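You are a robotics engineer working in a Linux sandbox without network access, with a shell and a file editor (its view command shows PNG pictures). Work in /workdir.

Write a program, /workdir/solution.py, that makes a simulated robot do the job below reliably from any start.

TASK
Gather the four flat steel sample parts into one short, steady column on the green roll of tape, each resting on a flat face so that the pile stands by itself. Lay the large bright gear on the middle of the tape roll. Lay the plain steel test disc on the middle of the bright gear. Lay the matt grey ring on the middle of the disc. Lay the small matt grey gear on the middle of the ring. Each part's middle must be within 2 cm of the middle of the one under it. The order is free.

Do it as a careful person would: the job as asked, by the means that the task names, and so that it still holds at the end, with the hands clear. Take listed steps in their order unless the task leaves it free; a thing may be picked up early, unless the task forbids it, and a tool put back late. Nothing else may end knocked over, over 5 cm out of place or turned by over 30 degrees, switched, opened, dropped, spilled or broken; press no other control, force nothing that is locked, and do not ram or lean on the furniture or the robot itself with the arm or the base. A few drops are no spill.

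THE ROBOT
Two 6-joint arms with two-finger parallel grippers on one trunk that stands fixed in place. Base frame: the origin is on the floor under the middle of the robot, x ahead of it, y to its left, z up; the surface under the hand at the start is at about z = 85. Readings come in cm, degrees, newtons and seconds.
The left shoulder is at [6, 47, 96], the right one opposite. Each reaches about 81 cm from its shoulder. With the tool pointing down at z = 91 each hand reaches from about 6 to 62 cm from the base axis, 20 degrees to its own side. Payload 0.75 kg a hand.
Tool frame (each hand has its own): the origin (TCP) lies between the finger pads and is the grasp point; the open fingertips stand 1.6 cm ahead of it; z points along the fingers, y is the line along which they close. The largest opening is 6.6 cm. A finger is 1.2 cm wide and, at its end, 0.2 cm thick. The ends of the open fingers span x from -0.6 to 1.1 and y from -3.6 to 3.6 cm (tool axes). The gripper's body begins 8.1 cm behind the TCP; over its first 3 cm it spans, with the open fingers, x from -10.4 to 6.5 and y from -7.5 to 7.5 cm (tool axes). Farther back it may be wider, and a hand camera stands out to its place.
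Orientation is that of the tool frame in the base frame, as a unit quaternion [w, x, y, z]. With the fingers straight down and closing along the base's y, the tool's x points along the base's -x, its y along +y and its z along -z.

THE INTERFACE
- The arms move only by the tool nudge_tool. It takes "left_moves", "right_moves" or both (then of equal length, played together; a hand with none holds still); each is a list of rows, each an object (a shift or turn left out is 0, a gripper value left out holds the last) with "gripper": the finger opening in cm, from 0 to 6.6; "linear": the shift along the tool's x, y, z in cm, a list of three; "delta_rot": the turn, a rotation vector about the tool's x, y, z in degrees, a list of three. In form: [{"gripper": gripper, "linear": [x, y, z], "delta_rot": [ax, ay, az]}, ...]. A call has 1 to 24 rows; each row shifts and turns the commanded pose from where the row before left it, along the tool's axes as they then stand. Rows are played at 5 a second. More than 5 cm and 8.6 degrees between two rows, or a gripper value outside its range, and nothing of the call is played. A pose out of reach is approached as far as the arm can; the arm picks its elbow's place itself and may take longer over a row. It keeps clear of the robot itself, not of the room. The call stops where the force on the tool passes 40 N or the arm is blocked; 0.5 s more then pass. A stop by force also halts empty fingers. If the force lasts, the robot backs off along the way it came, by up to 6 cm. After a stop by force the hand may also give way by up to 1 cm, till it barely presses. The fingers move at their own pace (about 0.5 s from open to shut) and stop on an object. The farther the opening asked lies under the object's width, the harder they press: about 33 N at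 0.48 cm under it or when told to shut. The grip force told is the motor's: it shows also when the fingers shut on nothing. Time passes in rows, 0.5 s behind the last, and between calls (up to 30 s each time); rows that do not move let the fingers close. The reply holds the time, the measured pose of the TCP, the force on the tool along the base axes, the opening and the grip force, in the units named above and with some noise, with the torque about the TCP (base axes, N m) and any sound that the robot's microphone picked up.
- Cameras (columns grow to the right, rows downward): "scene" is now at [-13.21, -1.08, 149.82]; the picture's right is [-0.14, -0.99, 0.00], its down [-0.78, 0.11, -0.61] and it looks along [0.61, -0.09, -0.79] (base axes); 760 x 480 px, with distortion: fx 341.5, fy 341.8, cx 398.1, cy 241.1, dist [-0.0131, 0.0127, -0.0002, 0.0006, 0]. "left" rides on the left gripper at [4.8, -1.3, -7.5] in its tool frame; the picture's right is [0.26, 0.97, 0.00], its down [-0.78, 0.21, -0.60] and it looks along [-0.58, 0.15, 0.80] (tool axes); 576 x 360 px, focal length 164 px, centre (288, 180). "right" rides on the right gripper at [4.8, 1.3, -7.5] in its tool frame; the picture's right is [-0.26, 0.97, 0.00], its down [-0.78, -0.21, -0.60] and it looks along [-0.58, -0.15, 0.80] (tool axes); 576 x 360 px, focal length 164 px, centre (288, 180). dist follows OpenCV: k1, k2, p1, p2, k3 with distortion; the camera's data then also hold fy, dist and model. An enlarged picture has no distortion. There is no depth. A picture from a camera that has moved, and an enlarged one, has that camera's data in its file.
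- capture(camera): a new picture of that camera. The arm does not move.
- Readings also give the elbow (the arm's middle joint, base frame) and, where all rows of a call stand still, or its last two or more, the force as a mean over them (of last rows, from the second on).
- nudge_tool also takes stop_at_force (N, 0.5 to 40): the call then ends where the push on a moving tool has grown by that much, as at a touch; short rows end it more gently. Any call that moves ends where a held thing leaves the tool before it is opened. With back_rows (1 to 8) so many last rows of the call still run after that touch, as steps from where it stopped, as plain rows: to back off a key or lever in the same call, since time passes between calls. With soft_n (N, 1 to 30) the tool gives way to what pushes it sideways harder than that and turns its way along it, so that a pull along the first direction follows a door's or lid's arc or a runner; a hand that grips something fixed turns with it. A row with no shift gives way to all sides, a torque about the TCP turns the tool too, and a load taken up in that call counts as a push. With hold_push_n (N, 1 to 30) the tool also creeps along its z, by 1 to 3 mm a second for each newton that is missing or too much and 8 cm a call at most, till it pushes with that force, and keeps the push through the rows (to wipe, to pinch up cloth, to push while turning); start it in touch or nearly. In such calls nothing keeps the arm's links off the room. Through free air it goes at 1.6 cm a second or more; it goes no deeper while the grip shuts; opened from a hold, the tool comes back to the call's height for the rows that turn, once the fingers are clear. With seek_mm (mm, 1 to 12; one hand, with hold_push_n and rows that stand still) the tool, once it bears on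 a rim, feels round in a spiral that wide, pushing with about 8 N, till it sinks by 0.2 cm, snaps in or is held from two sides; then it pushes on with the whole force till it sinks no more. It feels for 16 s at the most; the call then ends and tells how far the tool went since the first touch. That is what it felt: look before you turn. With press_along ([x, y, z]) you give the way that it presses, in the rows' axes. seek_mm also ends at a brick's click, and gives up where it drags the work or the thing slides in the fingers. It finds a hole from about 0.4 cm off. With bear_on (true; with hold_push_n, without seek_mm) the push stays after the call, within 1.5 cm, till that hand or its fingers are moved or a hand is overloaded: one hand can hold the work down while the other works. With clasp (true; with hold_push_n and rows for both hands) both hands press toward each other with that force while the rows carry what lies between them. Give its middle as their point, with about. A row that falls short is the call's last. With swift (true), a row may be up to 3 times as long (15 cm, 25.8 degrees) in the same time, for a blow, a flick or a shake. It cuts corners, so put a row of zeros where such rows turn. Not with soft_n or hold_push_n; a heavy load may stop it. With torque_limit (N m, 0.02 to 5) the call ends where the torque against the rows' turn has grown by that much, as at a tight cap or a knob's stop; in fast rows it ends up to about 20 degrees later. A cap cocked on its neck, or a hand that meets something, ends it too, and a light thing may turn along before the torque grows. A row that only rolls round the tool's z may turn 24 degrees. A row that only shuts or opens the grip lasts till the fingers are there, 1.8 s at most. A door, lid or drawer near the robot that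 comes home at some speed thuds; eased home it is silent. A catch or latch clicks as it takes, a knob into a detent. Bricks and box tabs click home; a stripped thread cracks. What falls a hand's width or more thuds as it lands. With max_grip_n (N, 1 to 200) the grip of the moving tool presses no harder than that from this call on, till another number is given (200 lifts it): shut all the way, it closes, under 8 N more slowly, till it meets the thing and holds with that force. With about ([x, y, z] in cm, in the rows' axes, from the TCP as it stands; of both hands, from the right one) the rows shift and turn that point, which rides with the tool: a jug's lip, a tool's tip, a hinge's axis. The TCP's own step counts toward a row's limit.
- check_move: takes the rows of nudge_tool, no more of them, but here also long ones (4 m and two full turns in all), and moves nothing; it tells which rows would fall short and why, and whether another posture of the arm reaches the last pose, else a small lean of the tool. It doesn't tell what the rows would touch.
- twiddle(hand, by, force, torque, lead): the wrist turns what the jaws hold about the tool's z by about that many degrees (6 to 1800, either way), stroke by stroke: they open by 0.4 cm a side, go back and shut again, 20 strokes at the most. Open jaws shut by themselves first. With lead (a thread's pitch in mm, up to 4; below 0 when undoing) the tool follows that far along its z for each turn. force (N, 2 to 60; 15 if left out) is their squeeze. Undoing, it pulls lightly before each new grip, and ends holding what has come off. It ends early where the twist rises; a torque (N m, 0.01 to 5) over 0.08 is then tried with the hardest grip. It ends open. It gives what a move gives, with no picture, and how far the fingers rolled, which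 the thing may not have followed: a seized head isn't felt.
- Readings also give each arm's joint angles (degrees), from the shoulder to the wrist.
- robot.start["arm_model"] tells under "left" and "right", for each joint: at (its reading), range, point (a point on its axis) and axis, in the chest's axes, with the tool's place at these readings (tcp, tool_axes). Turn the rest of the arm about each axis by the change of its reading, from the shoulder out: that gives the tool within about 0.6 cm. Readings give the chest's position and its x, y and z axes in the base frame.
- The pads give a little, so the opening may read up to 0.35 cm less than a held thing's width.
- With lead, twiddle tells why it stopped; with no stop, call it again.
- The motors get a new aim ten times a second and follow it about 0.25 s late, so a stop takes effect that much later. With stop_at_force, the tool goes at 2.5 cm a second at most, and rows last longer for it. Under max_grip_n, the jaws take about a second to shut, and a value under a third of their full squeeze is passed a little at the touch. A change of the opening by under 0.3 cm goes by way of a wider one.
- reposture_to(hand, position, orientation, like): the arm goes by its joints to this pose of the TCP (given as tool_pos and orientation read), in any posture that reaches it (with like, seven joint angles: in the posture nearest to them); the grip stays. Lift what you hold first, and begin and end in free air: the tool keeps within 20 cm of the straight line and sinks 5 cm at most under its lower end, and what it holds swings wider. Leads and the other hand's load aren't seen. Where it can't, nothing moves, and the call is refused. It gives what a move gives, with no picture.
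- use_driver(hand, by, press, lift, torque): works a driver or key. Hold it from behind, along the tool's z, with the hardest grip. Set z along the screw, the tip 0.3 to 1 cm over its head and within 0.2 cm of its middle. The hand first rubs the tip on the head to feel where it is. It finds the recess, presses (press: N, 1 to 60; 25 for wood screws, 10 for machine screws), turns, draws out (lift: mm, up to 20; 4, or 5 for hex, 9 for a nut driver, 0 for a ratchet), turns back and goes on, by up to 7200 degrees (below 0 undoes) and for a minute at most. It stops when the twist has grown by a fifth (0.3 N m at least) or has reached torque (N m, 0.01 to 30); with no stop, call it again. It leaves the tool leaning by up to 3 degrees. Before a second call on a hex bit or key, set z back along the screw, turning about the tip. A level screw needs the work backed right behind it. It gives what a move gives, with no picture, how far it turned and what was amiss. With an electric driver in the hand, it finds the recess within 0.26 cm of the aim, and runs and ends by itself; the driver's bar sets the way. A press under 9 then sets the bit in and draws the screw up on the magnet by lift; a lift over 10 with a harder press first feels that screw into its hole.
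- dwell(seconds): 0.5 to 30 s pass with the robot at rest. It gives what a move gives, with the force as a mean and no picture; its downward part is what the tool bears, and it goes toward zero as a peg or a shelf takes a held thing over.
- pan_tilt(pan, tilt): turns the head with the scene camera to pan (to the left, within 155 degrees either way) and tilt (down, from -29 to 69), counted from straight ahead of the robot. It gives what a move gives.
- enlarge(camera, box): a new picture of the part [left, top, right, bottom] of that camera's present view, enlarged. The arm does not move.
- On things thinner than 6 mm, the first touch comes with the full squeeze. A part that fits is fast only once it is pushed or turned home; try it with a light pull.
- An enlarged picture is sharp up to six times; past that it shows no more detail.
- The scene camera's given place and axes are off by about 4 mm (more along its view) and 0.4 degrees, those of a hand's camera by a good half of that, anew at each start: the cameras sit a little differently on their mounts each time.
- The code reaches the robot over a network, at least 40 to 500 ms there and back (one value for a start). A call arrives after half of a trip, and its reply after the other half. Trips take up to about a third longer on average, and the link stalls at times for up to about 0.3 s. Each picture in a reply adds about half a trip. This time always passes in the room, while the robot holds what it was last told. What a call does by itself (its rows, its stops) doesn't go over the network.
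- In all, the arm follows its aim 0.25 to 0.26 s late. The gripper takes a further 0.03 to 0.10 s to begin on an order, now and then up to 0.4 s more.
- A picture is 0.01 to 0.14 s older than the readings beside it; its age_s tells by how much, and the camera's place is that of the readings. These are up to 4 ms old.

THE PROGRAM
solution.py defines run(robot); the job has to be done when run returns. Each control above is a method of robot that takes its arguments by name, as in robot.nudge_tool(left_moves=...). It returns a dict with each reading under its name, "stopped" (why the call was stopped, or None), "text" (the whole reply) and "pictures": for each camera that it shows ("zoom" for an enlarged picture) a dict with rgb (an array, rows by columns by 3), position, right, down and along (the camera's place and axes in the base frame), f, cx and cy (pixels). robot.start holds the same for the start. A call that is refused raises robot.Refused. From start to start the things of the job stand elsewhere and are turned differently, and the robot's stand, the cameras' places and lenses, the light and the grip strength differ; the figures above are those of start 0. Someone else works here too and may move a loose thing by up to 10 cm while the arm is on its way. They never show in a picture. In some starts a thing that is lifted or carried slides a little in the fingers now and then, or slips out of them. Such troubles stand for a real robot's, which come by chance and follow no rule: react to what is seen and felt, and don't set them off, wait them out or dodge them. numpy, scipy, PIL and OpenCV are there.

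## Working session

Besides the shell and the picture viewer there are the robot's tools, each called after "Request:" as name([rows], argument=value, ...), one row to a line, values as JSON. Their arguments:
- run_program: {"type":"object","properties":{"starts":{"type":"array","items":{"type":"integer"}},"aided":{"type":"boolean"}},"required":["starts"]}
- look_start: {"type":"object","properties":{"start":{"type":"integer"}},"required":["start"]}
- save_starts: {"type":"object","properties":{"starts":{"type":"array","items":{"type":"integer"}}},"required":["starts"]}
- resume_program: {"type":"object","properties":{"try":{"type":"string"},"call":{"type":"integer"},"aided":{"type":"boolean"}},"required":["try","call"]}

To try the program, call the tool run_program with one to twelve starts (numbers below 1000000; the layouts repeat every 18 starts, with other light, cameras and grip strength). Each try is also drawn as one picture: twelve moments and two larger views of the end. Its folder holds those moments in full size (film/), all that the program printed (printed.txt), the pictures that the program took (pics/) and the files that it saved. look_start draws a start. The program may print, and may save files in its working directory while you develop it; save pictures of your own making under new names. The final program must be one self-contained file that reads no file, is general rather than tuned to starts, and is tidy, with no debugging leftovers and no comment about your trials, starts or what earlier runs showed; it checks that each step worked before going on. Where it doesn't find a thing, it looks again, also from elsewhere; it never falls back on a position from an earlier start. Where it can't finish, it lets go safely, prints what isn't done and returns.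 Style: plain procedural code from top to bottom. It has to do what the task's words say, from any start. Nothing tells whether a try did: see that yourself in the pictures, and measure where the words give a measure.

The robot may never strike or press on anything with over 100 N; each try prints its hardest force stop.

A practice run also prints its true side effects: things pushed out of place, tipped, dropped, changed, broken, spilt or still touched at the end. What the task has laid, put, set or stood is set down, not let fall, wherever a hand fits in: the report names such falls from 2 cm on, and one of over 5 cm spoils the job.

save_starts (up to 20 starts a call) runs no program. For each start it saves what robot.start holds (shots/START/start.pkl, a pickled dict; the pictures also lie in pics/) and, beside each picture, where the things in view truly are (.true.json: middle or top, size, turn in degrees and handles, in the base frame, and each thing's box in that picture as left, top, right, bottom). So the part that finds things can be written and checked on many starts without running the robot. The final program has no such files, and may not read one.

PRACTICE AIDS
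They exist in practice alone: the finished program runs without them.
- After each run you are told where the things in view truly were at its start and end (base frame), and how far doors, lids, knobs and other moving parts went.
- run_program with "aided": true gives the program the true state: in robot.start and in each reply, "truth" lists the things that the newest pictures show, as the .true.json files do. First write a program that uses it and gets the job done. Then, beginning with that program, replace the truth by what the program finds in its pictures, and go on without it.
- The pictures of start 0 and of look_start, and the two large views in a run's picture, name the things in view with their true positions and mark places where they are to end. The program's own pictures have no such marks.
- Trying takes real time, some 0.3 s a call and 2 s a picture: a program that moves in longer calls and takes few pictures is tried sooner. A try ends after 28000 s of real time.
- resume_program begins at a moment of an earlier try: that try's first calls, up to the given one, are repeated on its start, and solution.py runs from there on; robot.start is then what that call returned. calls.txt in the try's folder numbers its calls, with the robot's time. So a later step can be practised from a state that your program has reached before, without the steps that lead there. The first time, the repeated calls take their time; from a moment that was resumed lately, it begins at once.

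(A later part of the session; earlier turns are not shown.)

View /workdir/pics/m1.png

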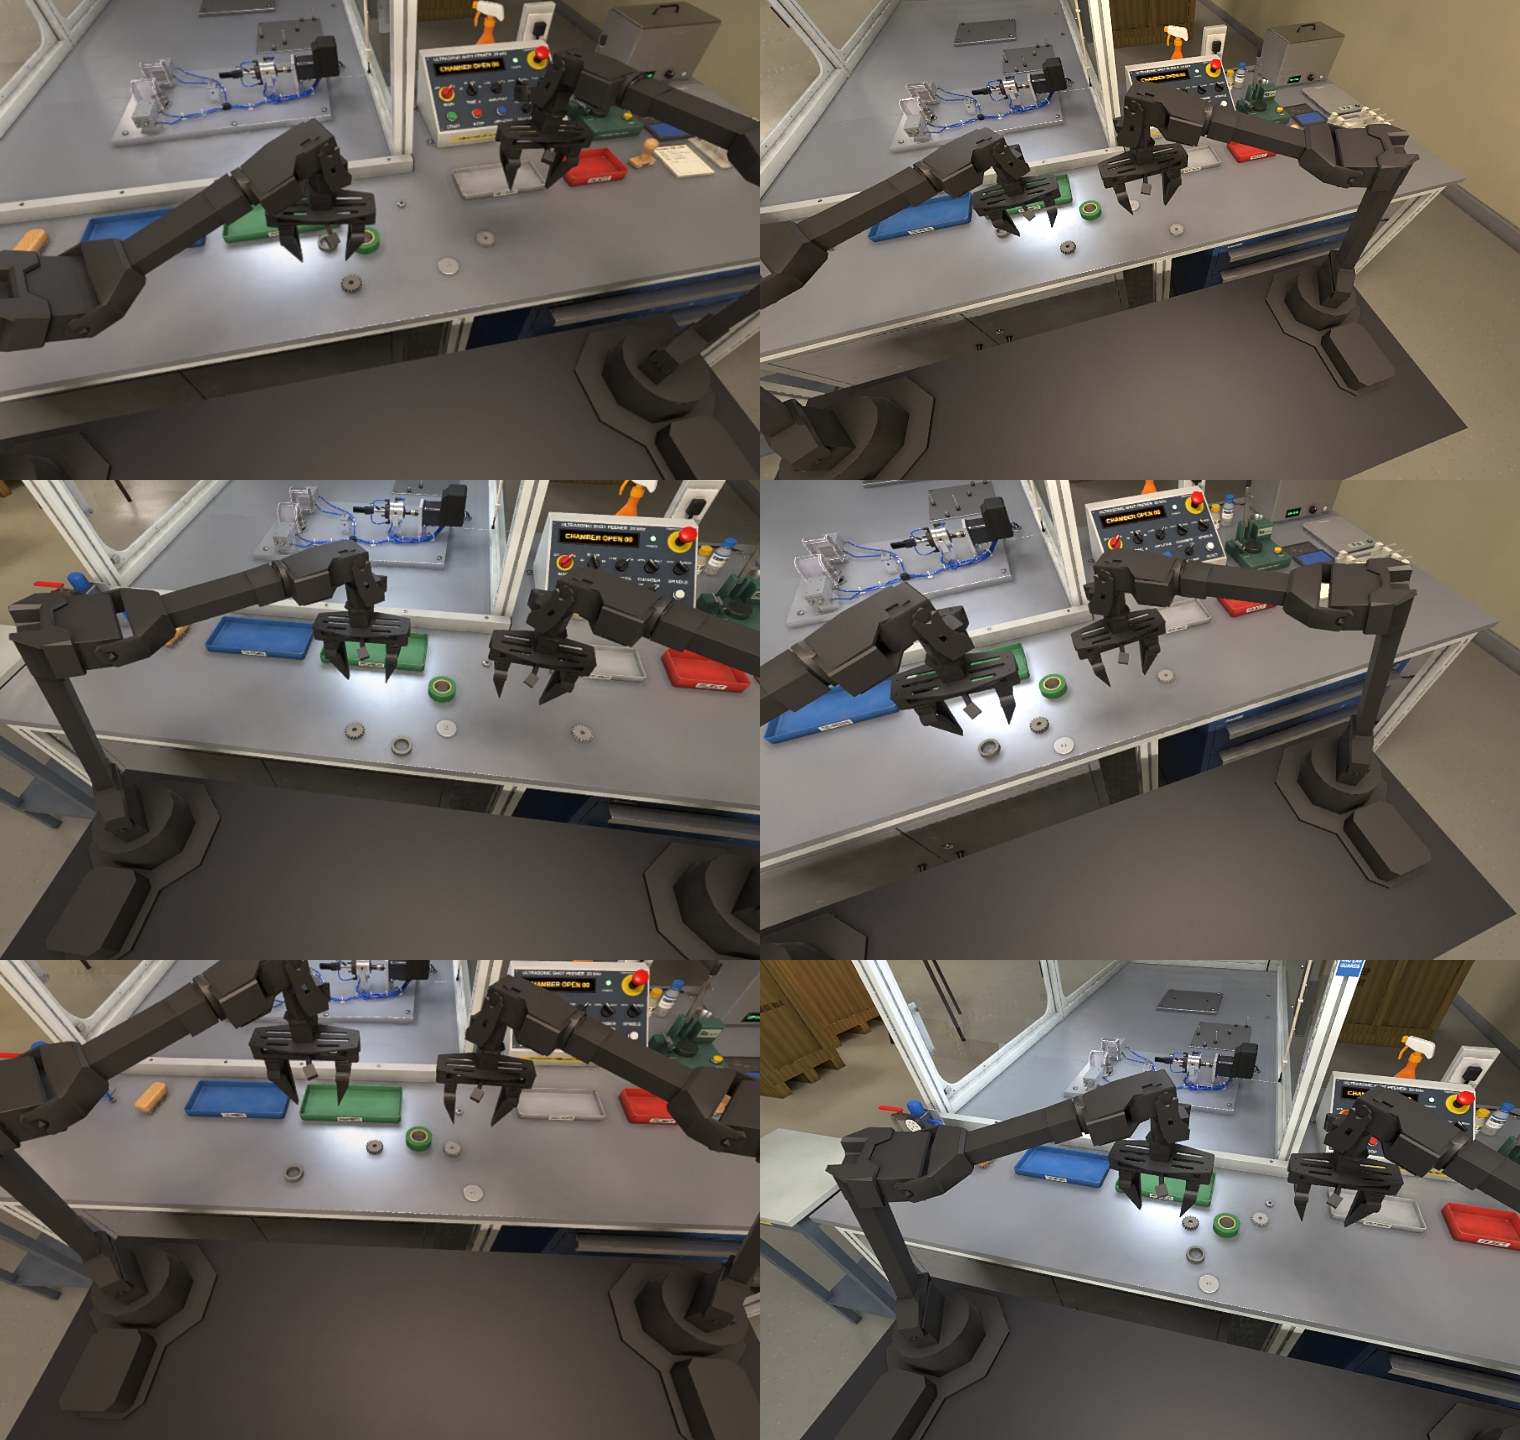

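View /workdir/pics/m2.png

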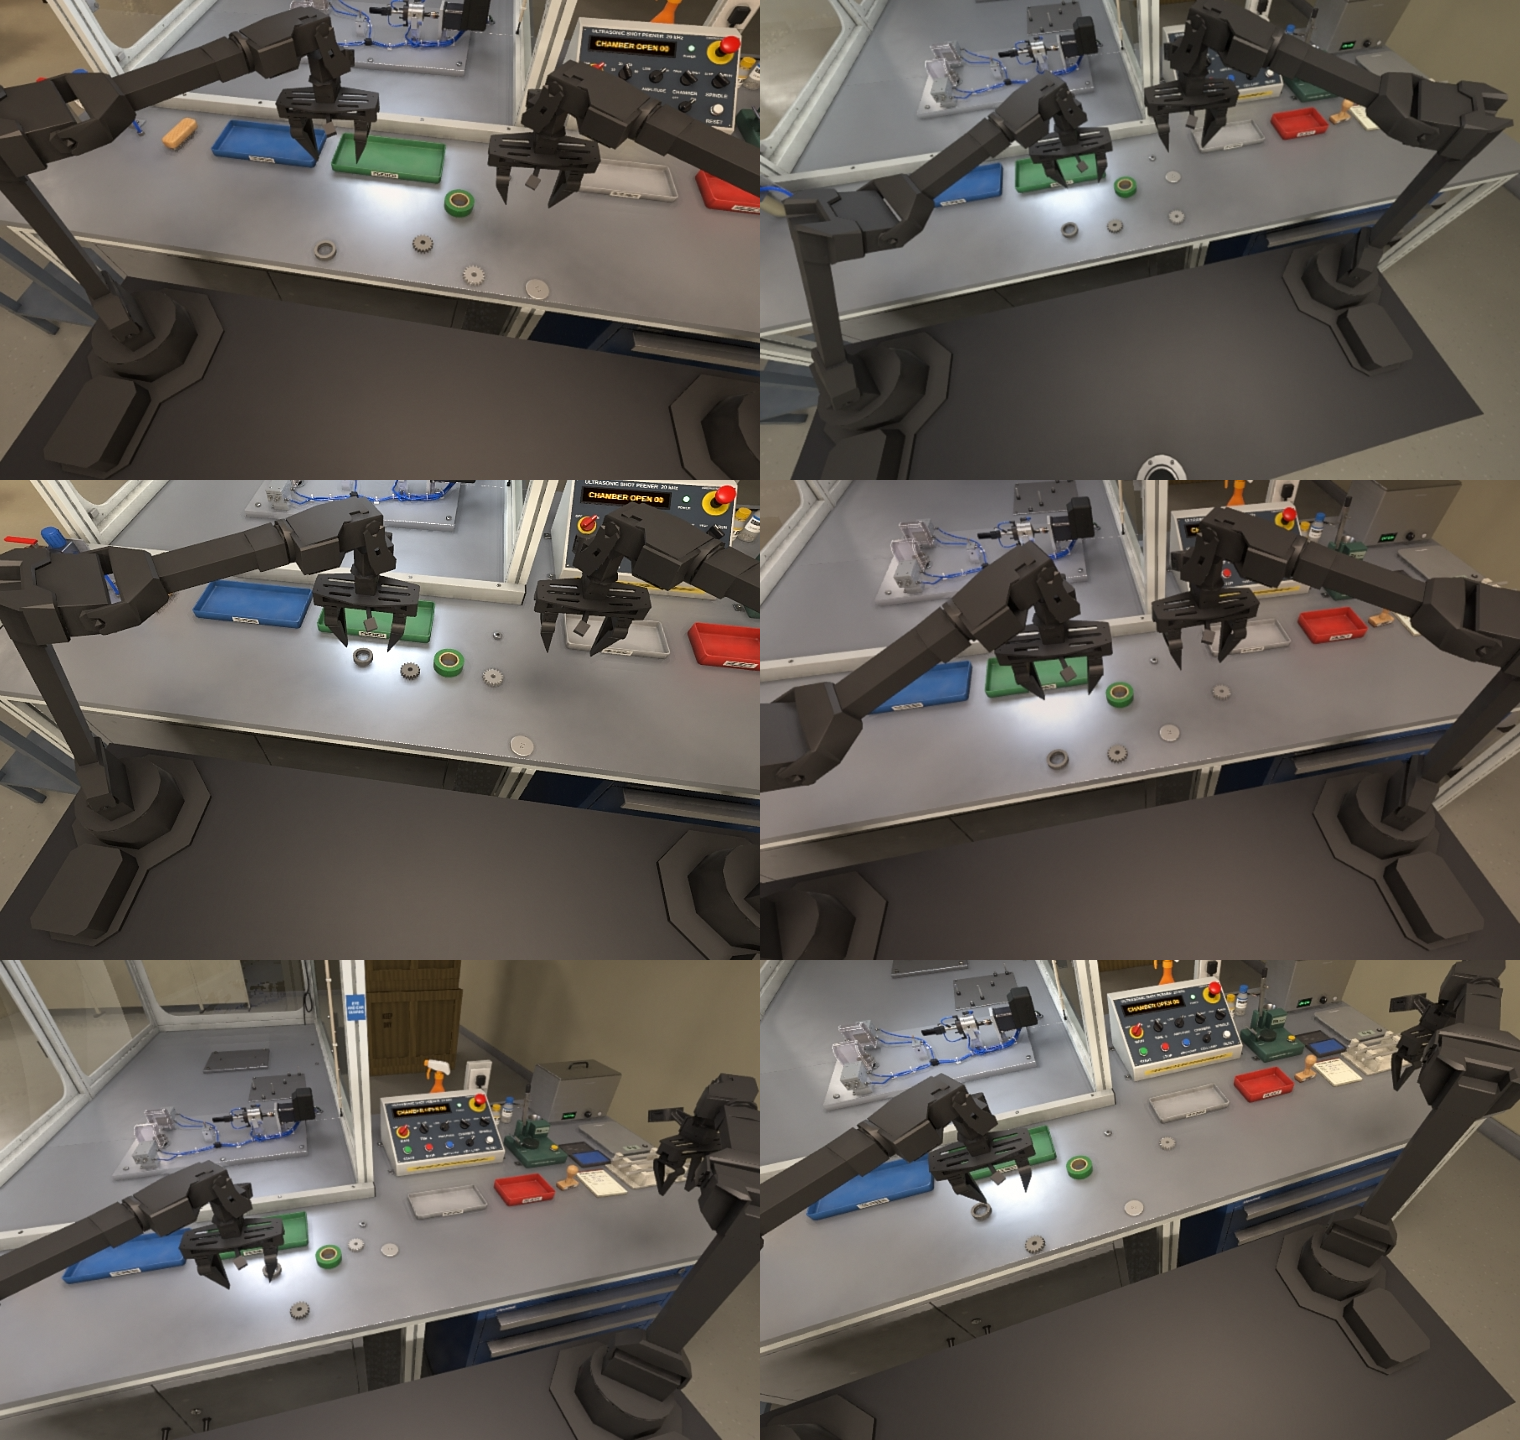

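```bash
mkdir -p /workdir/dev; cd /workdir; cat > solution.py <<'EOF'
import numpy as np, pickle
from scipy.spatial.transform import Rotation as Rot
LOG=[]
def pose(r,h):
    w,x,y,z=r[h+'_orientation']
    return np.array(r[h+'_tool_pos'],float),Rot.from_quat([x,y,z,w]).as_matrix()
DOWN=np.diag([-1.,1,-1])
def rows(p0,R0,p1,R1,step=4.0,grip=None):
    rv=Rot.from_matrix(R0.T@R1).as_rotvec()
    n=max(1,int(np.ceil(max(np.linalg.norm(p1-p0)/step,np.degrees(np.linalg.norm(rv))/8))))
    out=[];R=R0
    for i in range(n):
        d=dict(linear=(R.T@(p1-p0)/n).tolist(),delta_rot=np.degrees(rv/n).tolist())
        if grip is not None:d['gripper']=grip
        out.append(d);R=R@Rot.from_rotvec(rv/n).as_matrix()
    return out
def run(robot):
    cmd={h:pose(robot.start,h) for h in('left','right')}
    def go(h,p,R=DOWN,step=4.0,grip=None,**k):
        p=np.array(p,float)
        r=robot.nudge_tool(**{h+'_moves':rows(*cmd[h],p,R,step,grip)},**k)
        cmd[h]=(p,R)
        q,Q=pose(r,h)
        print(h,'t',r['time'],'cmd',p,'err',(q-p).round(2),np.degrees(Rot.from_matrix(Q@R.T).as_rotvec()).round(2),'F',r[h+'_wrist_force'],r[h+'_gripper_width'],r[h+'_grasp_force'],r['stopped'],list(r['pictures']))
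        LOG.append((h,p,r))
        return r
    T={t['name']:t for t in robot.start['truth']} if isinstance(robot.start['truth'],list) else None
    print(robot.start['truth'])
    r=go('left',[30,45,110]);print(r['text'])
    go('right',[30,-48,110])
    r=robot.pan_tilt(pan=0,tilt=52);print(r['text'],list(r['pictures']))
    r=robot.capture(camera='scene');LOG.append(('scene',None,r));print(r['text'])
    c=r['pictures']['scene']
    def proj(P):
        d=np.array(P)-c['position'];return c['cx']+c['f']*d@c['right']/(d@c['along']),c['cy']+c['f']*d@c['down']/(d@c['along'])
    r=robot.enlarge(camera='scene',box=[200,170,600,330]);LOG.append(('zoom',None,r));print(r['text']);print({k:(v.shape if k=='rgb' else v) for k,v in r['pictures']['zoom'].items()})
    for n in['bright gear','matt gear','insulating tape']:
        u,v=proj(T[n]['centre'])
        r=robot.enlarge(camera='scene',box=[int(u-63),int(v-40),int(u+63),int(v+40)]);LOG.append(('zoom',None,r));print({k:(v.shape if k=='rgb' else v) for k,v in r['pictures']['zoom'].items()})
    x,y,_=T['bright gear']['centre']
    go('right',[x,y,100])
    go('right',[x,y,100])
    go('right',[x,y,100])
    go('right',[x,y,95])
    r=robot.enlarge(camera='right',box=[188,60,388,200]);LOG.append(('zoom',None,r));print({k:(v.shape if k=='rgb' else v) for k,v in r['pictures']['zoom'].items()})
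    go('right',[x,y,92])
    for d in(.2,.4,.6,.8,.6,.4,.2,0): go('right',[x+d,y,92])
    go('right',[x,y,92],grip=4.1)
    go('right',[x,y,92],grip=0)
    go('right',[x,y,92],grip=6.6)
    go('right',[x,y,90])
    r=go('right',[x,y,85.5],step=.3,stop_at_force=8);print(r['text'])
    cmd['right']=pose(r,'right')
    r=go('right',*cmd['right'])
    r=go('right',*cmd['right'],grip=0);print(r['text'])
    r=go('right',[x,y,95]);print(r['text'])
    pickle.dump(LOG,open('log.pkl','wb'))
EOF
```

```text
(no output)
```

Request:
run_program(starts=[0], aided=true)

```text
start 0: the program ran to its end; ended at 39 s after 30 calls; force stops 0; side effects: gear is still touched; picture: runs/002_start0/film.png
truly, at the start (base frame, cm): bright gear middle [48.7, -24.6, 85.5], turned 124.0 degrees; insulating tape middle [45.0, -6.0, 85.9], turned -90.0 degrees; test disc middle [37.4, -10.8, 85.2], turned -55.0 degrees; matt ring middle [30.7, 22.4, 85.6], turned -148.0 degrees; matt gear middle [32.0, 14.8, 85.5], turned 25.0 degrees; finished parts tray middle [56.3, 11.0, 86.1], turned -90.0 degrees; nut middle [55.0, -16.0, 85.4], turned -90.0 degrees; raw parts tray middle [56.5, 40.0, 86.1], turned -90.0 degrees; test disc tray middle [58.5, -41.0, 85.9], turned -90.0 degrees
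truly, at the end (base frame, cm): bright gear middle [48.2, -24.8, 92.1], turned 114.0 degrees; insulating tape middle [45.0, -6.0, 85.9], turned -90.0 degrees; test disc middle [37.4, -10.8, 85.2], turned -55.0 degrees; matt ring middle [30.7, 22.4, 85.6], turned -148.0 degrees; matt gear middle [32.0, 14.8, 85.5], turned 25.0 degrees; nut middle [55.0, -16.0, 85.4], turned -90.0 degrees; test disc tray middle [58.5, -41.0, 85.9], turned -90.0 degrees; start button middle [78.3, -34.5, 92.5], slid to -0.0 (shut 0.0, open 0.4); stop button middle [78.3, -41.5, 92.5], slid to -0.0 (shut 0.0, open 0.4); raw parts tray middle [56.5, 40.0, 86.1], turned -90.0 degrees; main switch middle [84.1, -34.5, 96.1], turned to 90.0 degrees (shut 0.0, open 90.0); finished parts tray middle [56.3, 11.0, 86.1], turned -90.0 degrees; nail brush middle [55.0, 62.0, 86.7], turned -10.0 degrees; time dial middle [84.1, -41.5, 96.1], turned to 45.0 degrees (shut 0.0, open 135.0); reject tray middle [58.0, -65.0, 86.5], turned -90.0 degrees; cell lamp switch middle [78.2, -55.5, 92.7], turned to 90.0 degrees (shut 0.0, open 90.0)
truly, parts that move: pressure knob turns from 0 (shut) to 320 (open) degrees: 240 at the start, 240 to 240 on the way, 240 at the end; start button slides from 0 (shut) to 4 (open) mm: -0 at the start, -0 to -0 on the way, -0 at the end; stop button slides from 0 (shut) to 4 (open) mm: -0 at the start, -0 to -0 on the way, -0 at the end; main switch turns from 0 (shut) to 90 (open) degrees: 90 at the start, 90 to 90 on the way, 90 at the end; zero count button slides from 0 (shut) to 4 (open) mm: -0 at the start, -0 to -0 on the way, -0 at the end; time dial turns from 0 (shut) to 135 (open) degrees: 45 at the start, 45 to 45 on the way, 45 at the end; amplitude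 dial turns from 0 (shut) to 90 (open) degrees: 90 at the start, 90 to 90 on the way, 90 at the end; cell lamp switch turns from 0 (shut) to 90 (open) degrees: 90 at the start, 90 to 90 on the way, 90 at the end
.5, 31.5, 0.0, 81.7, 0.5, 66.3, 27.5]
right_elbow: [24.3, -37.81, 118.39]
right joints allow a turn about the tool's z of: [140.0, -200.0]
chest position: [0.01, 0.0, 96.0]
chest axes: [[1.0, 0.0, 0.0], [0.0, 1.0, 0.0], [0.0, 0.0, 1.0]]
head pan, tilt: [0.1, 52.0]
stopped in row 15 (right hand): the force on the tool changed by as much as was asked; the commanded pose now lies on the row's line, as far along as the tool got
right t 35.8 cmd [ 48.92 -24.47  86.71] err [-0.01 -0.01  0.02] [0.   0.11 0.  ] F [-7.7, -4.4, -1.4] 6.59 0.0 None []
right t 37.6 cmd [ 48.92 -24.47  86.71] err [ 0.12  0.02 -0.01] [-0.   -0.23 -0.  ] F [-0.7, -1.0, -0.1] 3.63 33.1 None []
time: 37.6
left_tool_pos: [30.01, 44.98, 109.65]
left_orientation: [-0.005, -0.003, 1.0, -0.006]
left_wrist_force: [-1.6, 0.4, -1.2]
left_mean force: [-1.23, 0.47, -1.33]
left_wrist_torque: [-0.02, -0.2, -0.01]
left_gripper_width: 6.61
left_grasp_force: 0.0
left_joint angles: [4.2, -21.6, 0.0, 104.8, 0.7, 97.3, 4.6]
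left_elbow: [0.48, 47.81, 126.21]
right_tool_pos: [49.04, -24.45, 86.7]
right_orientation: [0.005, 0.002, 1.0, 0.005]
right_wrist_force: [-0.7, -1.0, -0.1]
right_mean force: [-0.27, -0.31, 0.55]
right_wrist_torque: [0.14, -0.25, 0.07]
right_gripper_width: 3.63
right_grasp_force: 33.1
right_joint angles: [27.5, 31.5, 0.0, 81.7, 0.4, 66.1, 27.5]
right_elbow: [24.3, -37.81, 118.39]
right joints allow a turn about the tool's z of: [140.0, -200.0]
chest position: [0.01, 0.0, 96.0]
chest axes: [[1.0, 0.0, 0.0], [0.0, 1.0, 0.0], [0.0, 0.0, 1.0]]
head pan, tilt: [0.1, 52.0]
right t 39.1 cmd [ 48.7 -24.6  95. ] err [-0.27 -0.18 -1.77] [-0.57  1.49 -0.11] F [1.0, -0.2, -10.2] 3.63 32.6 None []
time: 39.1
left_tool_pos: [30.01, 44.98, 109.65]
left_orientation: [-0.005, -0.003, 1.0, -0.006]
left_wrist_force: [-1.5, 0.0, -0.9]
left_wrist_torque: [-0.06, -0.19, -0.05]
left_gripper_width: 6.61
left_grasp_force: 0.0
left_joint angles: [4.2, -21.6, 0.0, 104.8, 0.7, 97.3, 4.6]
left_elbow: [0.48, 47.81, 126.21]
right_tool_pos: [48.43, -24.78, 93.23]
right_orientation: [-0.013, 0.001, 1.0, -0.005]
right_wrist_force: [1.0, -0.2, -10.2]
right_wrist_torque: [0.2, -0.22, -0.03]
right_gripper_width: 3.63
right_grasp_force: 32.6
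right_joint angles: [27.5, 27.7, 0.0, 75.0, 0.2, 78.9, 27.6]
right_elbow: [23.13, -37.97, 119.69]
right joints allow a turn about the tool's z of: [140.0, -200.0]
chest position: [0.01, 0.0, 96.0]
chest axes: [[1.0, 0.0, 0.0], [0.0, 1.0, 0.0], [0.0, 0.0, 1.0]]
head pan, tilt: [0.1, 52.0]
```

```bash
cd /workdir/runs/002_start0; ls . pics film; cat calls.txt | cut -c1-200; grep -v "^left_\|^right_\|^chest" printed.txt | cut -c1-600
```

```text
.:
calls.txt
film
film.png
log.pkl
pics
printed.txt
solution.py

film:
00_0s.png
01_6s.png
02_6s.png
03_7s.png
04_13s.png
05_19s.png
06_19s.png
07_24s.png
08_29s.png
09_35s.png
10_35s.png
11_39s.png

pics:
000_left.json
000_left.png
000_right.json
000_right.png
000_scene.json
000_scene.png
005_scene.json
005_scene.png
006_zoom.json
006_zoom.png
007_zoom.json
007_zoom.png
008_zoom.json
008_zoom.png
009_zoom.json
009_zoom.png
015_zoom.json
015_zoom.png
1 2.5 s nudge_tool
2 5.0 s nudge_tool
3 6.4 s pan_tilt
4 6.8 s capture
5 7.3 s enlarge
6 7.8 s enlarge
7 8.4 s enlarge
8 8.9 s enlarge
9 11.6 s nudge_tool
10 12.7 s nudge_tool
11 13.8 s nudge_tool
12 15.0 s nudge_tool
13 15.4 s enlarge
14 16.6 s nudge_tool
15 17.6 s nudge_tool
16 18.8 s nudge_tool
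17 19.9 s nudge_tool
18 20.9 s nudge_tool
19 22.0 s nudge_tool
20 23.1 s nudge_tool
21 24.2 s nudge_tool
22 25.3 s nudge_tool
23 26.6 s nudge_tool
24 27.9 s nudge_tool
25 29.4 s nudge_tool
26 30.6 s nudge_tool
27 34.7 s nudge_tool
28 35.8 s nudge_tool
29 37.6 s nudge_tool
30 39.1 s nudge_tool
[{'name': 'bright gear', 'centre': [48.7, -24.6, 85.5], 'size': [4.1, 4.1, 1.0], 'yaw': 124.0, 'tilt': 0, 'foot_top_z': [85.0, 86.0]}, {'name': 'insulating tape', 'centre': [45.0, -6.0, 85.9], 'size': [6.2, 6.2, 1.9], 'yaw': -90.0, 'tilt': 0, 'foot_top_z': [85.0, 86.9]}, {'name': 'test disc', 'centre': [37.4, -10.8, 85.2], 'size': [4.2, 4.1, 0.5], 'yaw': -55.0, 'tilt': 0, 'foot_top_z': [85.0, 85.5]}, {'name': 'matt ring', 'centre': [30.7, 22.4, 85.6], 'size': [4.2, 4.2, 1.2], 'yaw': -148.0, 'tilt': 0, 'foot_top_z': [85.0, 86.2]}, {'name': 'matt gear', 'centre': [32.0, 14.8, 85.5], 'size': [4.1
left t 2.5 cmd [ 30.  45. 110.] err [ 0.29 -0.22 -0.4 ] [-0.57  0.46  0.  ] F [11.2, -1.2, 4.7] 6.61 0.0 None []
time: 2.5
left joints allow a turn about the tool's z of: [180.0, -170.0]
head pan, tilt: [-8.2, 52.2]
right t 5.0 cmd [ 30. -48. 110.] err [ 0.28  0.21 -0.3 ] [ 0.8   0.92 -0.11] F [12.7, 0.0, 8.1] 6.6 0.0 None []
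time: 6.4
head pan, tilt: [0.0, 52.0] []
taken
1.89 times; it has an f, cx and cy of its own
{'position': array([-1.3110e+01,  1.0000e-02,  1.4985e+02]), 'right': array([ 9.e-04, -1.e+00,  0.e+00]), 'down': array([-7.877e-01, -7.000e-04, -6.160e-01]), 'along': array([ 6.160e-01,  6.000e-04, -7.877e-01]), 'f': 646.7, 'cx': 376.7, 'cy': 222.4, 'age_s': 0.022, 'rgb': (479, 760, 3)}
{'position': array([-1.3110e+01,  1.0000e-02,  1.4985e+02]), 'right': array([ 9.e-04, -1.e+00,  0.e+00]), 'down': array([-7.877e-01, -7.000e-04, -6.160e-01]), 'along': array([ 6.160e-01,  6.000e-04, -7.877e-01]), 'f': 2042.8, 'cx': -188.6, 'cy': 449.3, 'age_s': 0.037, 'rgb': (479, 760, 3)}
{'position': array([-1.3110e+01,  1.0000e-02,  1.4985e+02]), 'right': array([ 9.e-04, -1.e+00,  0.e+00]), 'down': array([-7.877e-01, -7.000e-04, -6.160e-01]), 'along': array([ 6.160e-01,  6.000e-04, -7.877e-01]), 'f': 2042.8, 'cx': 770.2, 'cy': 138.1, 'age_s': 0.039, 'rgb': (479, 760, 3)}
{'position': array([-1.3110e+01,  1.0000e-02,  1.4985e+02]), 'right': array([ 9.e-04, -1.e+00,  0.e+00]), 'down': array([-7.877e-01, -7.000e-04, -6.160e-01]), 'along': array([ 6.160e-01,  6.000e-04, -7.877e-01]), 'f': 2047.1, 'cx': 236.6, 'cy': 395.8, 'age_s': 0.047, 'rgb': (479, 760, 3)}
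right t 11.6 cmd [ 48.7 -24.6 100. ] err [-0.13 -0.19  0.22] [0.46 0.   0.  ] F [-18.9, -10.8, -7.1] 6.6 0.1 None []
right t 12.7 cmd [ 48.7 -24.6 100. ] err [-0.01 -0.1   0.18] [ 0.46 -0.11  0.  ] F [-17.8, -10.2, -6.5] 6.6 0.1 None []
right t 13.8 cmd [ 48.7 -24.6 100. ] err [ 0.   -0.09  0.19] [ 0.46 -0.11  0.  ] F [-16.7, -9.5, -6.3] 6.6 0.1 None []
right t 15.0 cmd [ 48.7 -24.6  95. ] err [0.21 0.03 0.86] [ 0.69 -0.46 -0.11] F [2.0, 0.5, 7.0] 6.6 0.1 None []
{'position': array([ 44.05, -23.51, 103.16]), 'right': array([0.2573, 0.9662, 0.0156]), 'down': array([ 0.7696, -0.2146,  0.6013]), 'along': array([ 0.5843, -0.1428, -0.7989]), 'f': 422.0, 'cx': 288.0, 'cy': 308.6, 'age_s': 0.047, 'rgb': (360, 576, 3)}
right t 16.6 cmd [ 48.7 -24.6  92. ] err [0.29 0.08 0.9 ] [ 0.69 -0.46 -0.11] F [2.8, 0.8, 6.1] 6.6 0.0 None []
right t 17.6 cmd [ 48.9 -24.6  92. ] err [0.09 0.07 0.54] [ 0.57 -0.23 -0.11] F [-10.3, -5.4, 1.2] 6.6 0.1 None []
right t 18.8 cmd [ 49.1 -24.6  92. ] err [-0.13  0.07  0.36] [ 0.46 -0.11 -0.11] F [-17.7, -8.5, -2.4] 6.6 0.0 None []
right t 19.9 cmd [ 49.3 -24.6  92. ] err [-0.23  0.07  0.27] [ 0.46 -0.11 -0.11] F [-18.4, -7.7, -3.2] 6.6 0.1 None []
right t 20.9 cmd [ 49.5 -24.6  92. ] err [-0.17  0.16  0.27] [ 0.46 -0.11 -0.11] F [-18.7, -8.3, -3.5] 6.6 0.1 None []
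right t 22.0 cmd [ 49.3 -24.6  92. ] err [0.05 0.16 0.27] [ 0.46 -0.11 -0.11] F [0.5, -0.1, 2.0] 6.6 0.2 None []
right t 23.1 cmd [ 49.1 -24.6  92. ] err [0.13 0.08 0.08] [ 0.34  0.23 -0.11] F [9.0, 3.8, 4.1] 6.6 0.0 None []
right t 24.2 cmd [ 48.9 -24.6  92. ] err [ 0.17 -0.01 -0.24] [ 0.23  0.34 -0.11] F [11.6, 5.1, 2.3] 6.6 0.1 None []
right t 25.3 cmd [ 48.7 -24.6  92. ] err [ 0.16 -0.08 -0.56] [ 0.    0.8  -0.11] F [14.1, 7.0, 2.5] 6.6 0.1 None []
right t 26.6 cmd [ 48.7 -24.6  92. ] err [ 0.12 -0.04 -0.57] [ 0.11  0.92 -0.11] F [12.9, 7.0, 1.8] 4.11 0.0 None []
right t 27.9 cmd [ 48.7 -24.6  92. ] err [ 0.08 -0.02 -0.59] [ 0.23  0.92 -0.23] F [3.1, 1.9, -1.9] 0.0 18.9 None []
right t 29.4 cmd [ 48.7 -24.6  92. ] err [ 0.07 -0.07 -0.57] [ 0.    0.92 -0.23] F [-1.4, -1.7, -2.8] 6.59 0.1 None []
right t 30.6 cmd [ 48.7 -24.6  90. ] err [ 0.05 -0.08  0.41] [ 0.46  0.23 -0.23] F [4.0, 1.5, 5.3] 6.59 0.0 None []
right t 34.7 cmd [ 48.7 -24.6  85.5] err [0.22 0.13 1.21] [ 0.57 -0.34 -0.23] F [-7.8, -4.4, -2.4] 6.59 0.1 stopped in row 15 (right hand): the force on the tool changed by as much as was asked; the commanded pose now lies on the row's line, as far along as the tool got []
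time: 34.7
right joints allow a turn about the tool's z of: [140.0, -200.0]
head pan, tilt: [0.1, 52.0]
stopped in row 15 (right hand): the force on the tool changed by as much as was asked; the commanded pose now lies on the row's line, as far along as the tool got
right t 35.8 cmd [ 48.92 -24.47  86.71] err [-0.01 -0.01  0.02] [0.   0.11 0.  ] F [-7.7, -4.4, -1.4] 6.59 0.0 None []
right t 37.6 cmd [ 48.92 -24.47  86.71] err [ 0.12  0.02 -0.01] [-0.   -0.23 -0.  ] F [-0.7, -1.0, -0.1] 3.63 33.1 None []
time: 37.6
right joints allow a turn about the tool's z of: [140.0, -200.0]
head pan, tilt: [0.1, 52.0]
right t 39.1 cmd [ 48.7 -24.6  95. ] err [-0.27 -0.18 -1.77] [-0.57  1.49 -0.11] F [1.0, -0.2, -10.2] 3.63 32.6 None []
time: 39.1
right joints allow a turn about the tool's z of: [140.0, -200.0]
head pan, tilt: [0.1, 52.0]
```

View /workdir/runs/002_start0/film.png

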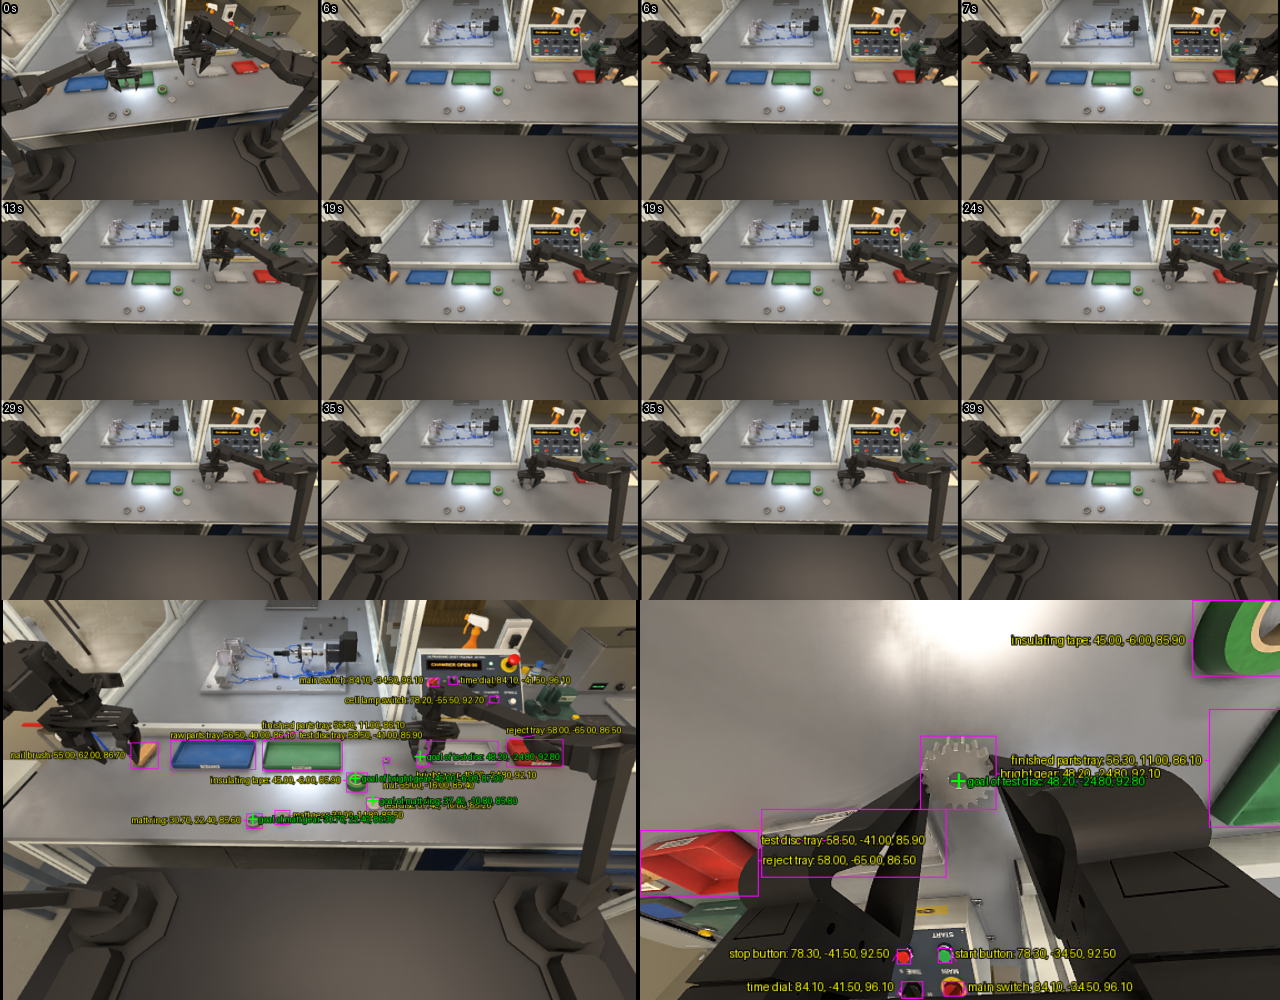

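```bash
cd /workdir/runs/002_start0/pics; python3 -c "
from PIL import Image
W=Image.new('RGB',(1520,1440))
for j,n in enumerate(['005_scene','006_zoom','007_zoom','008_zoom','009_zoom','015_zoom']):
    W.paste(Image.open(n+'.png'),((j%2)*760,(j//2)*480))
W.save('/workdir/pics/z.png')
"
```

```text
(no output)
```

View /workdir/pics/z.png

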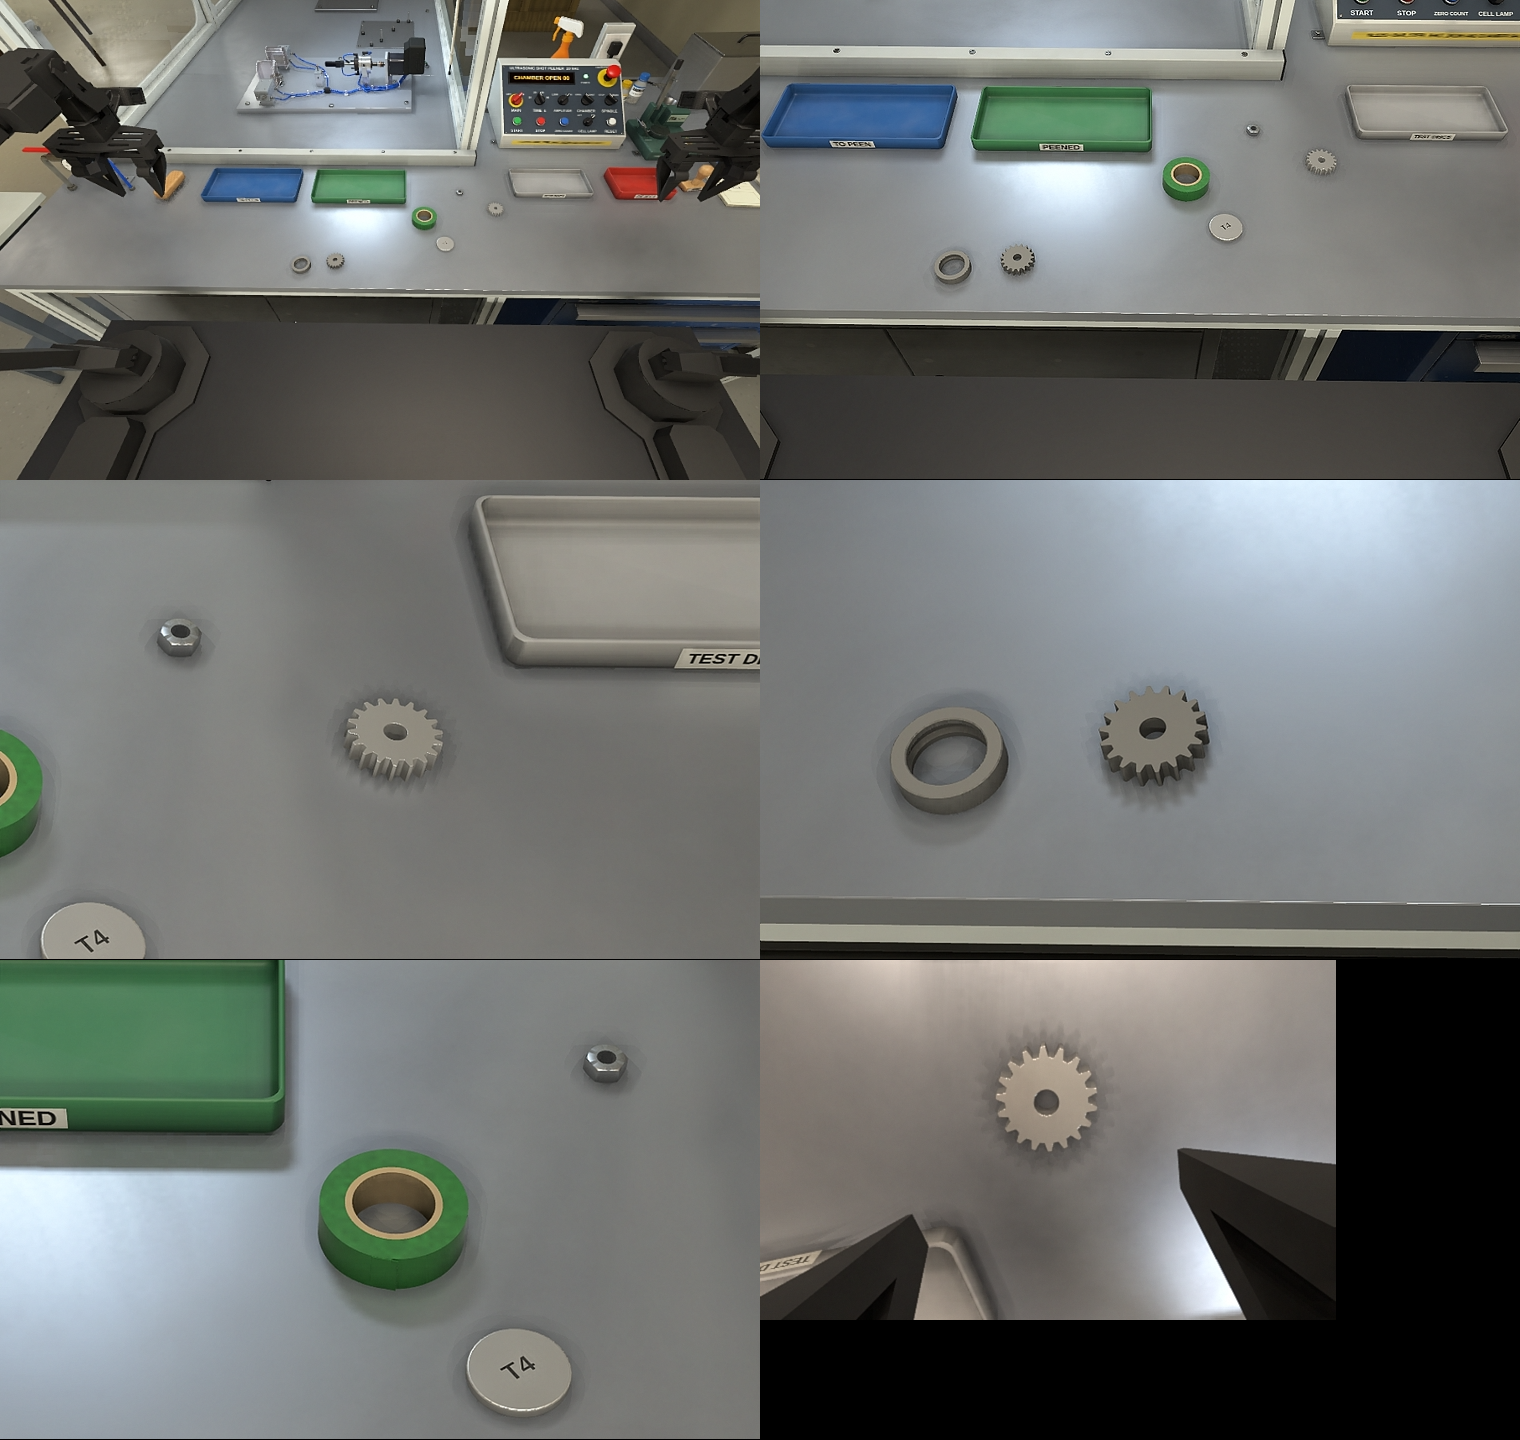

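```bash
cd /workdir; cat > solution.py <<'EOF'
import numpy as np, pickle, cv2
from scipy.spatial.transform import Rotation as Rot
LOG=[]
def pose(r,h):
    w,x,y,z=r[h+'_orientation']
    return np.array(r[h+'_tool_pos'],float),Rot.from_quat([x,y,z,w]).as_matrix()
DOWN=np.diag([-1.,1,-1])
def rows(p0,R0,p1,R1,step=4.0,grip=None):
    rv=Rot.from_matrix(R0.T@R1).as_rotvec()
    n=max(1,int(np.ceil(max(np.linalg.norm(p1-p0)/step,np.degrees(np.linalg.norm(rv))/8))))
    out=[];R=R0
    for i in range(n):
        d=dict(linear=(R.T@(p1-p0)/n).tolist(),delta_rot=np.degrees(rv/n).tolist())
        if grip is not None:d['gripper']=grip
        out.append(d);R=R@Rot.from_rotvec(rv/n).as_matrix()
    return out
def keep(tag,r,**k):
    r=dict(r); r['pictures']={n:dict(c,rgb=cv2.imencode('.png',c['rgb'])[1]) for n,c in r['pictures'].items()}
    LOG.append(dict(tag=tag,r=r,**k))
def proj(c,P):
    d=np.array(P)-c['position'];return c['cx']+c['f']*d@c['right']/(d@c['along']),c['cy']+c['f']*d@c['down']/(d@c['along'])
def run(robot):
    cmd={h:pose(robot.start,h) for h in('left','right')}
    keep('start',robot.start)
    def go(h,p,R=DOWN,step=4.0,grip=None,**k):
        p=np.array(p,float)
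        r=robot.nudge_tool(**{h+'_moves':rows(*cmd[h],p,R,step,grip)+[{}]},**k)
        cmd[h]=(p,R)
        keep('go',r,h=h,p=p,R=R)
        return r
    go('left',[30,45,110]);go('right',[30,-48,110])
    robot.pan_tilt(pan=0,tilt=50)
    r=robot.capture(camera='scene');keep('scene',r)
    T={t['name']:t for t in r['truth']}
    c=r['pictures']['scene']
    for y in(20,-3,-26):
        u,v=proj(c,[39,y,85]);w=c['f']*.3;hh=w*480/760
        keep('tile',robot.enlarge(camera='scene',box=[int(u-w),int(v-hh),int(u+w),int(v+hh)]))
    for h,names in(('right',['bright gear','test disc','insulating tape']),('left',['matt ring','matt gear','insulating tape'])):
        for n in names:
            x,y,_=T[n]['centre'];top=T[n]['foot_top_z'][1]
            go(h,[x,y,104])
            for dz in(14,7,3.5):
                go(h,[x,y,top+dz],step=2)
                r=robot.capture(camera=h);keep('full',r,h=h,n=n,dz=dz)
                c=r['pictures'][h];u,v=proj(c,[x,y,top]);w={14:72,7:88,3.5:96}[dz]*(1.25 if 'tape' in n else 1);hh=w*360/576
                v=max(v,hh)
                keep('zoom',robot.enlarge(camera=h,box=[int(u-w),int(v-hh),int(u+w),int(v+hh)]),h=h,n=n,dz=dz)
            go(h,[x,y,104])
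        go(h,[35,cmd[h][0][1]+(35 if h=='left' else -38),98])
        for g in(0.0,4.1,6.6):
            go(h,cmd[h][0],grip=g);go(h,cmd[h][0],grip=g)
            keep('finger',robot.enlarge(camera=h,box=[200,90,376,200]),h=h,g=g)
        go(h,[30,45 if h=='left' else -48,110])
    pickle.dump(LOG,open('log.pkl','wb'))
EOF
```

```text
(no output)
```

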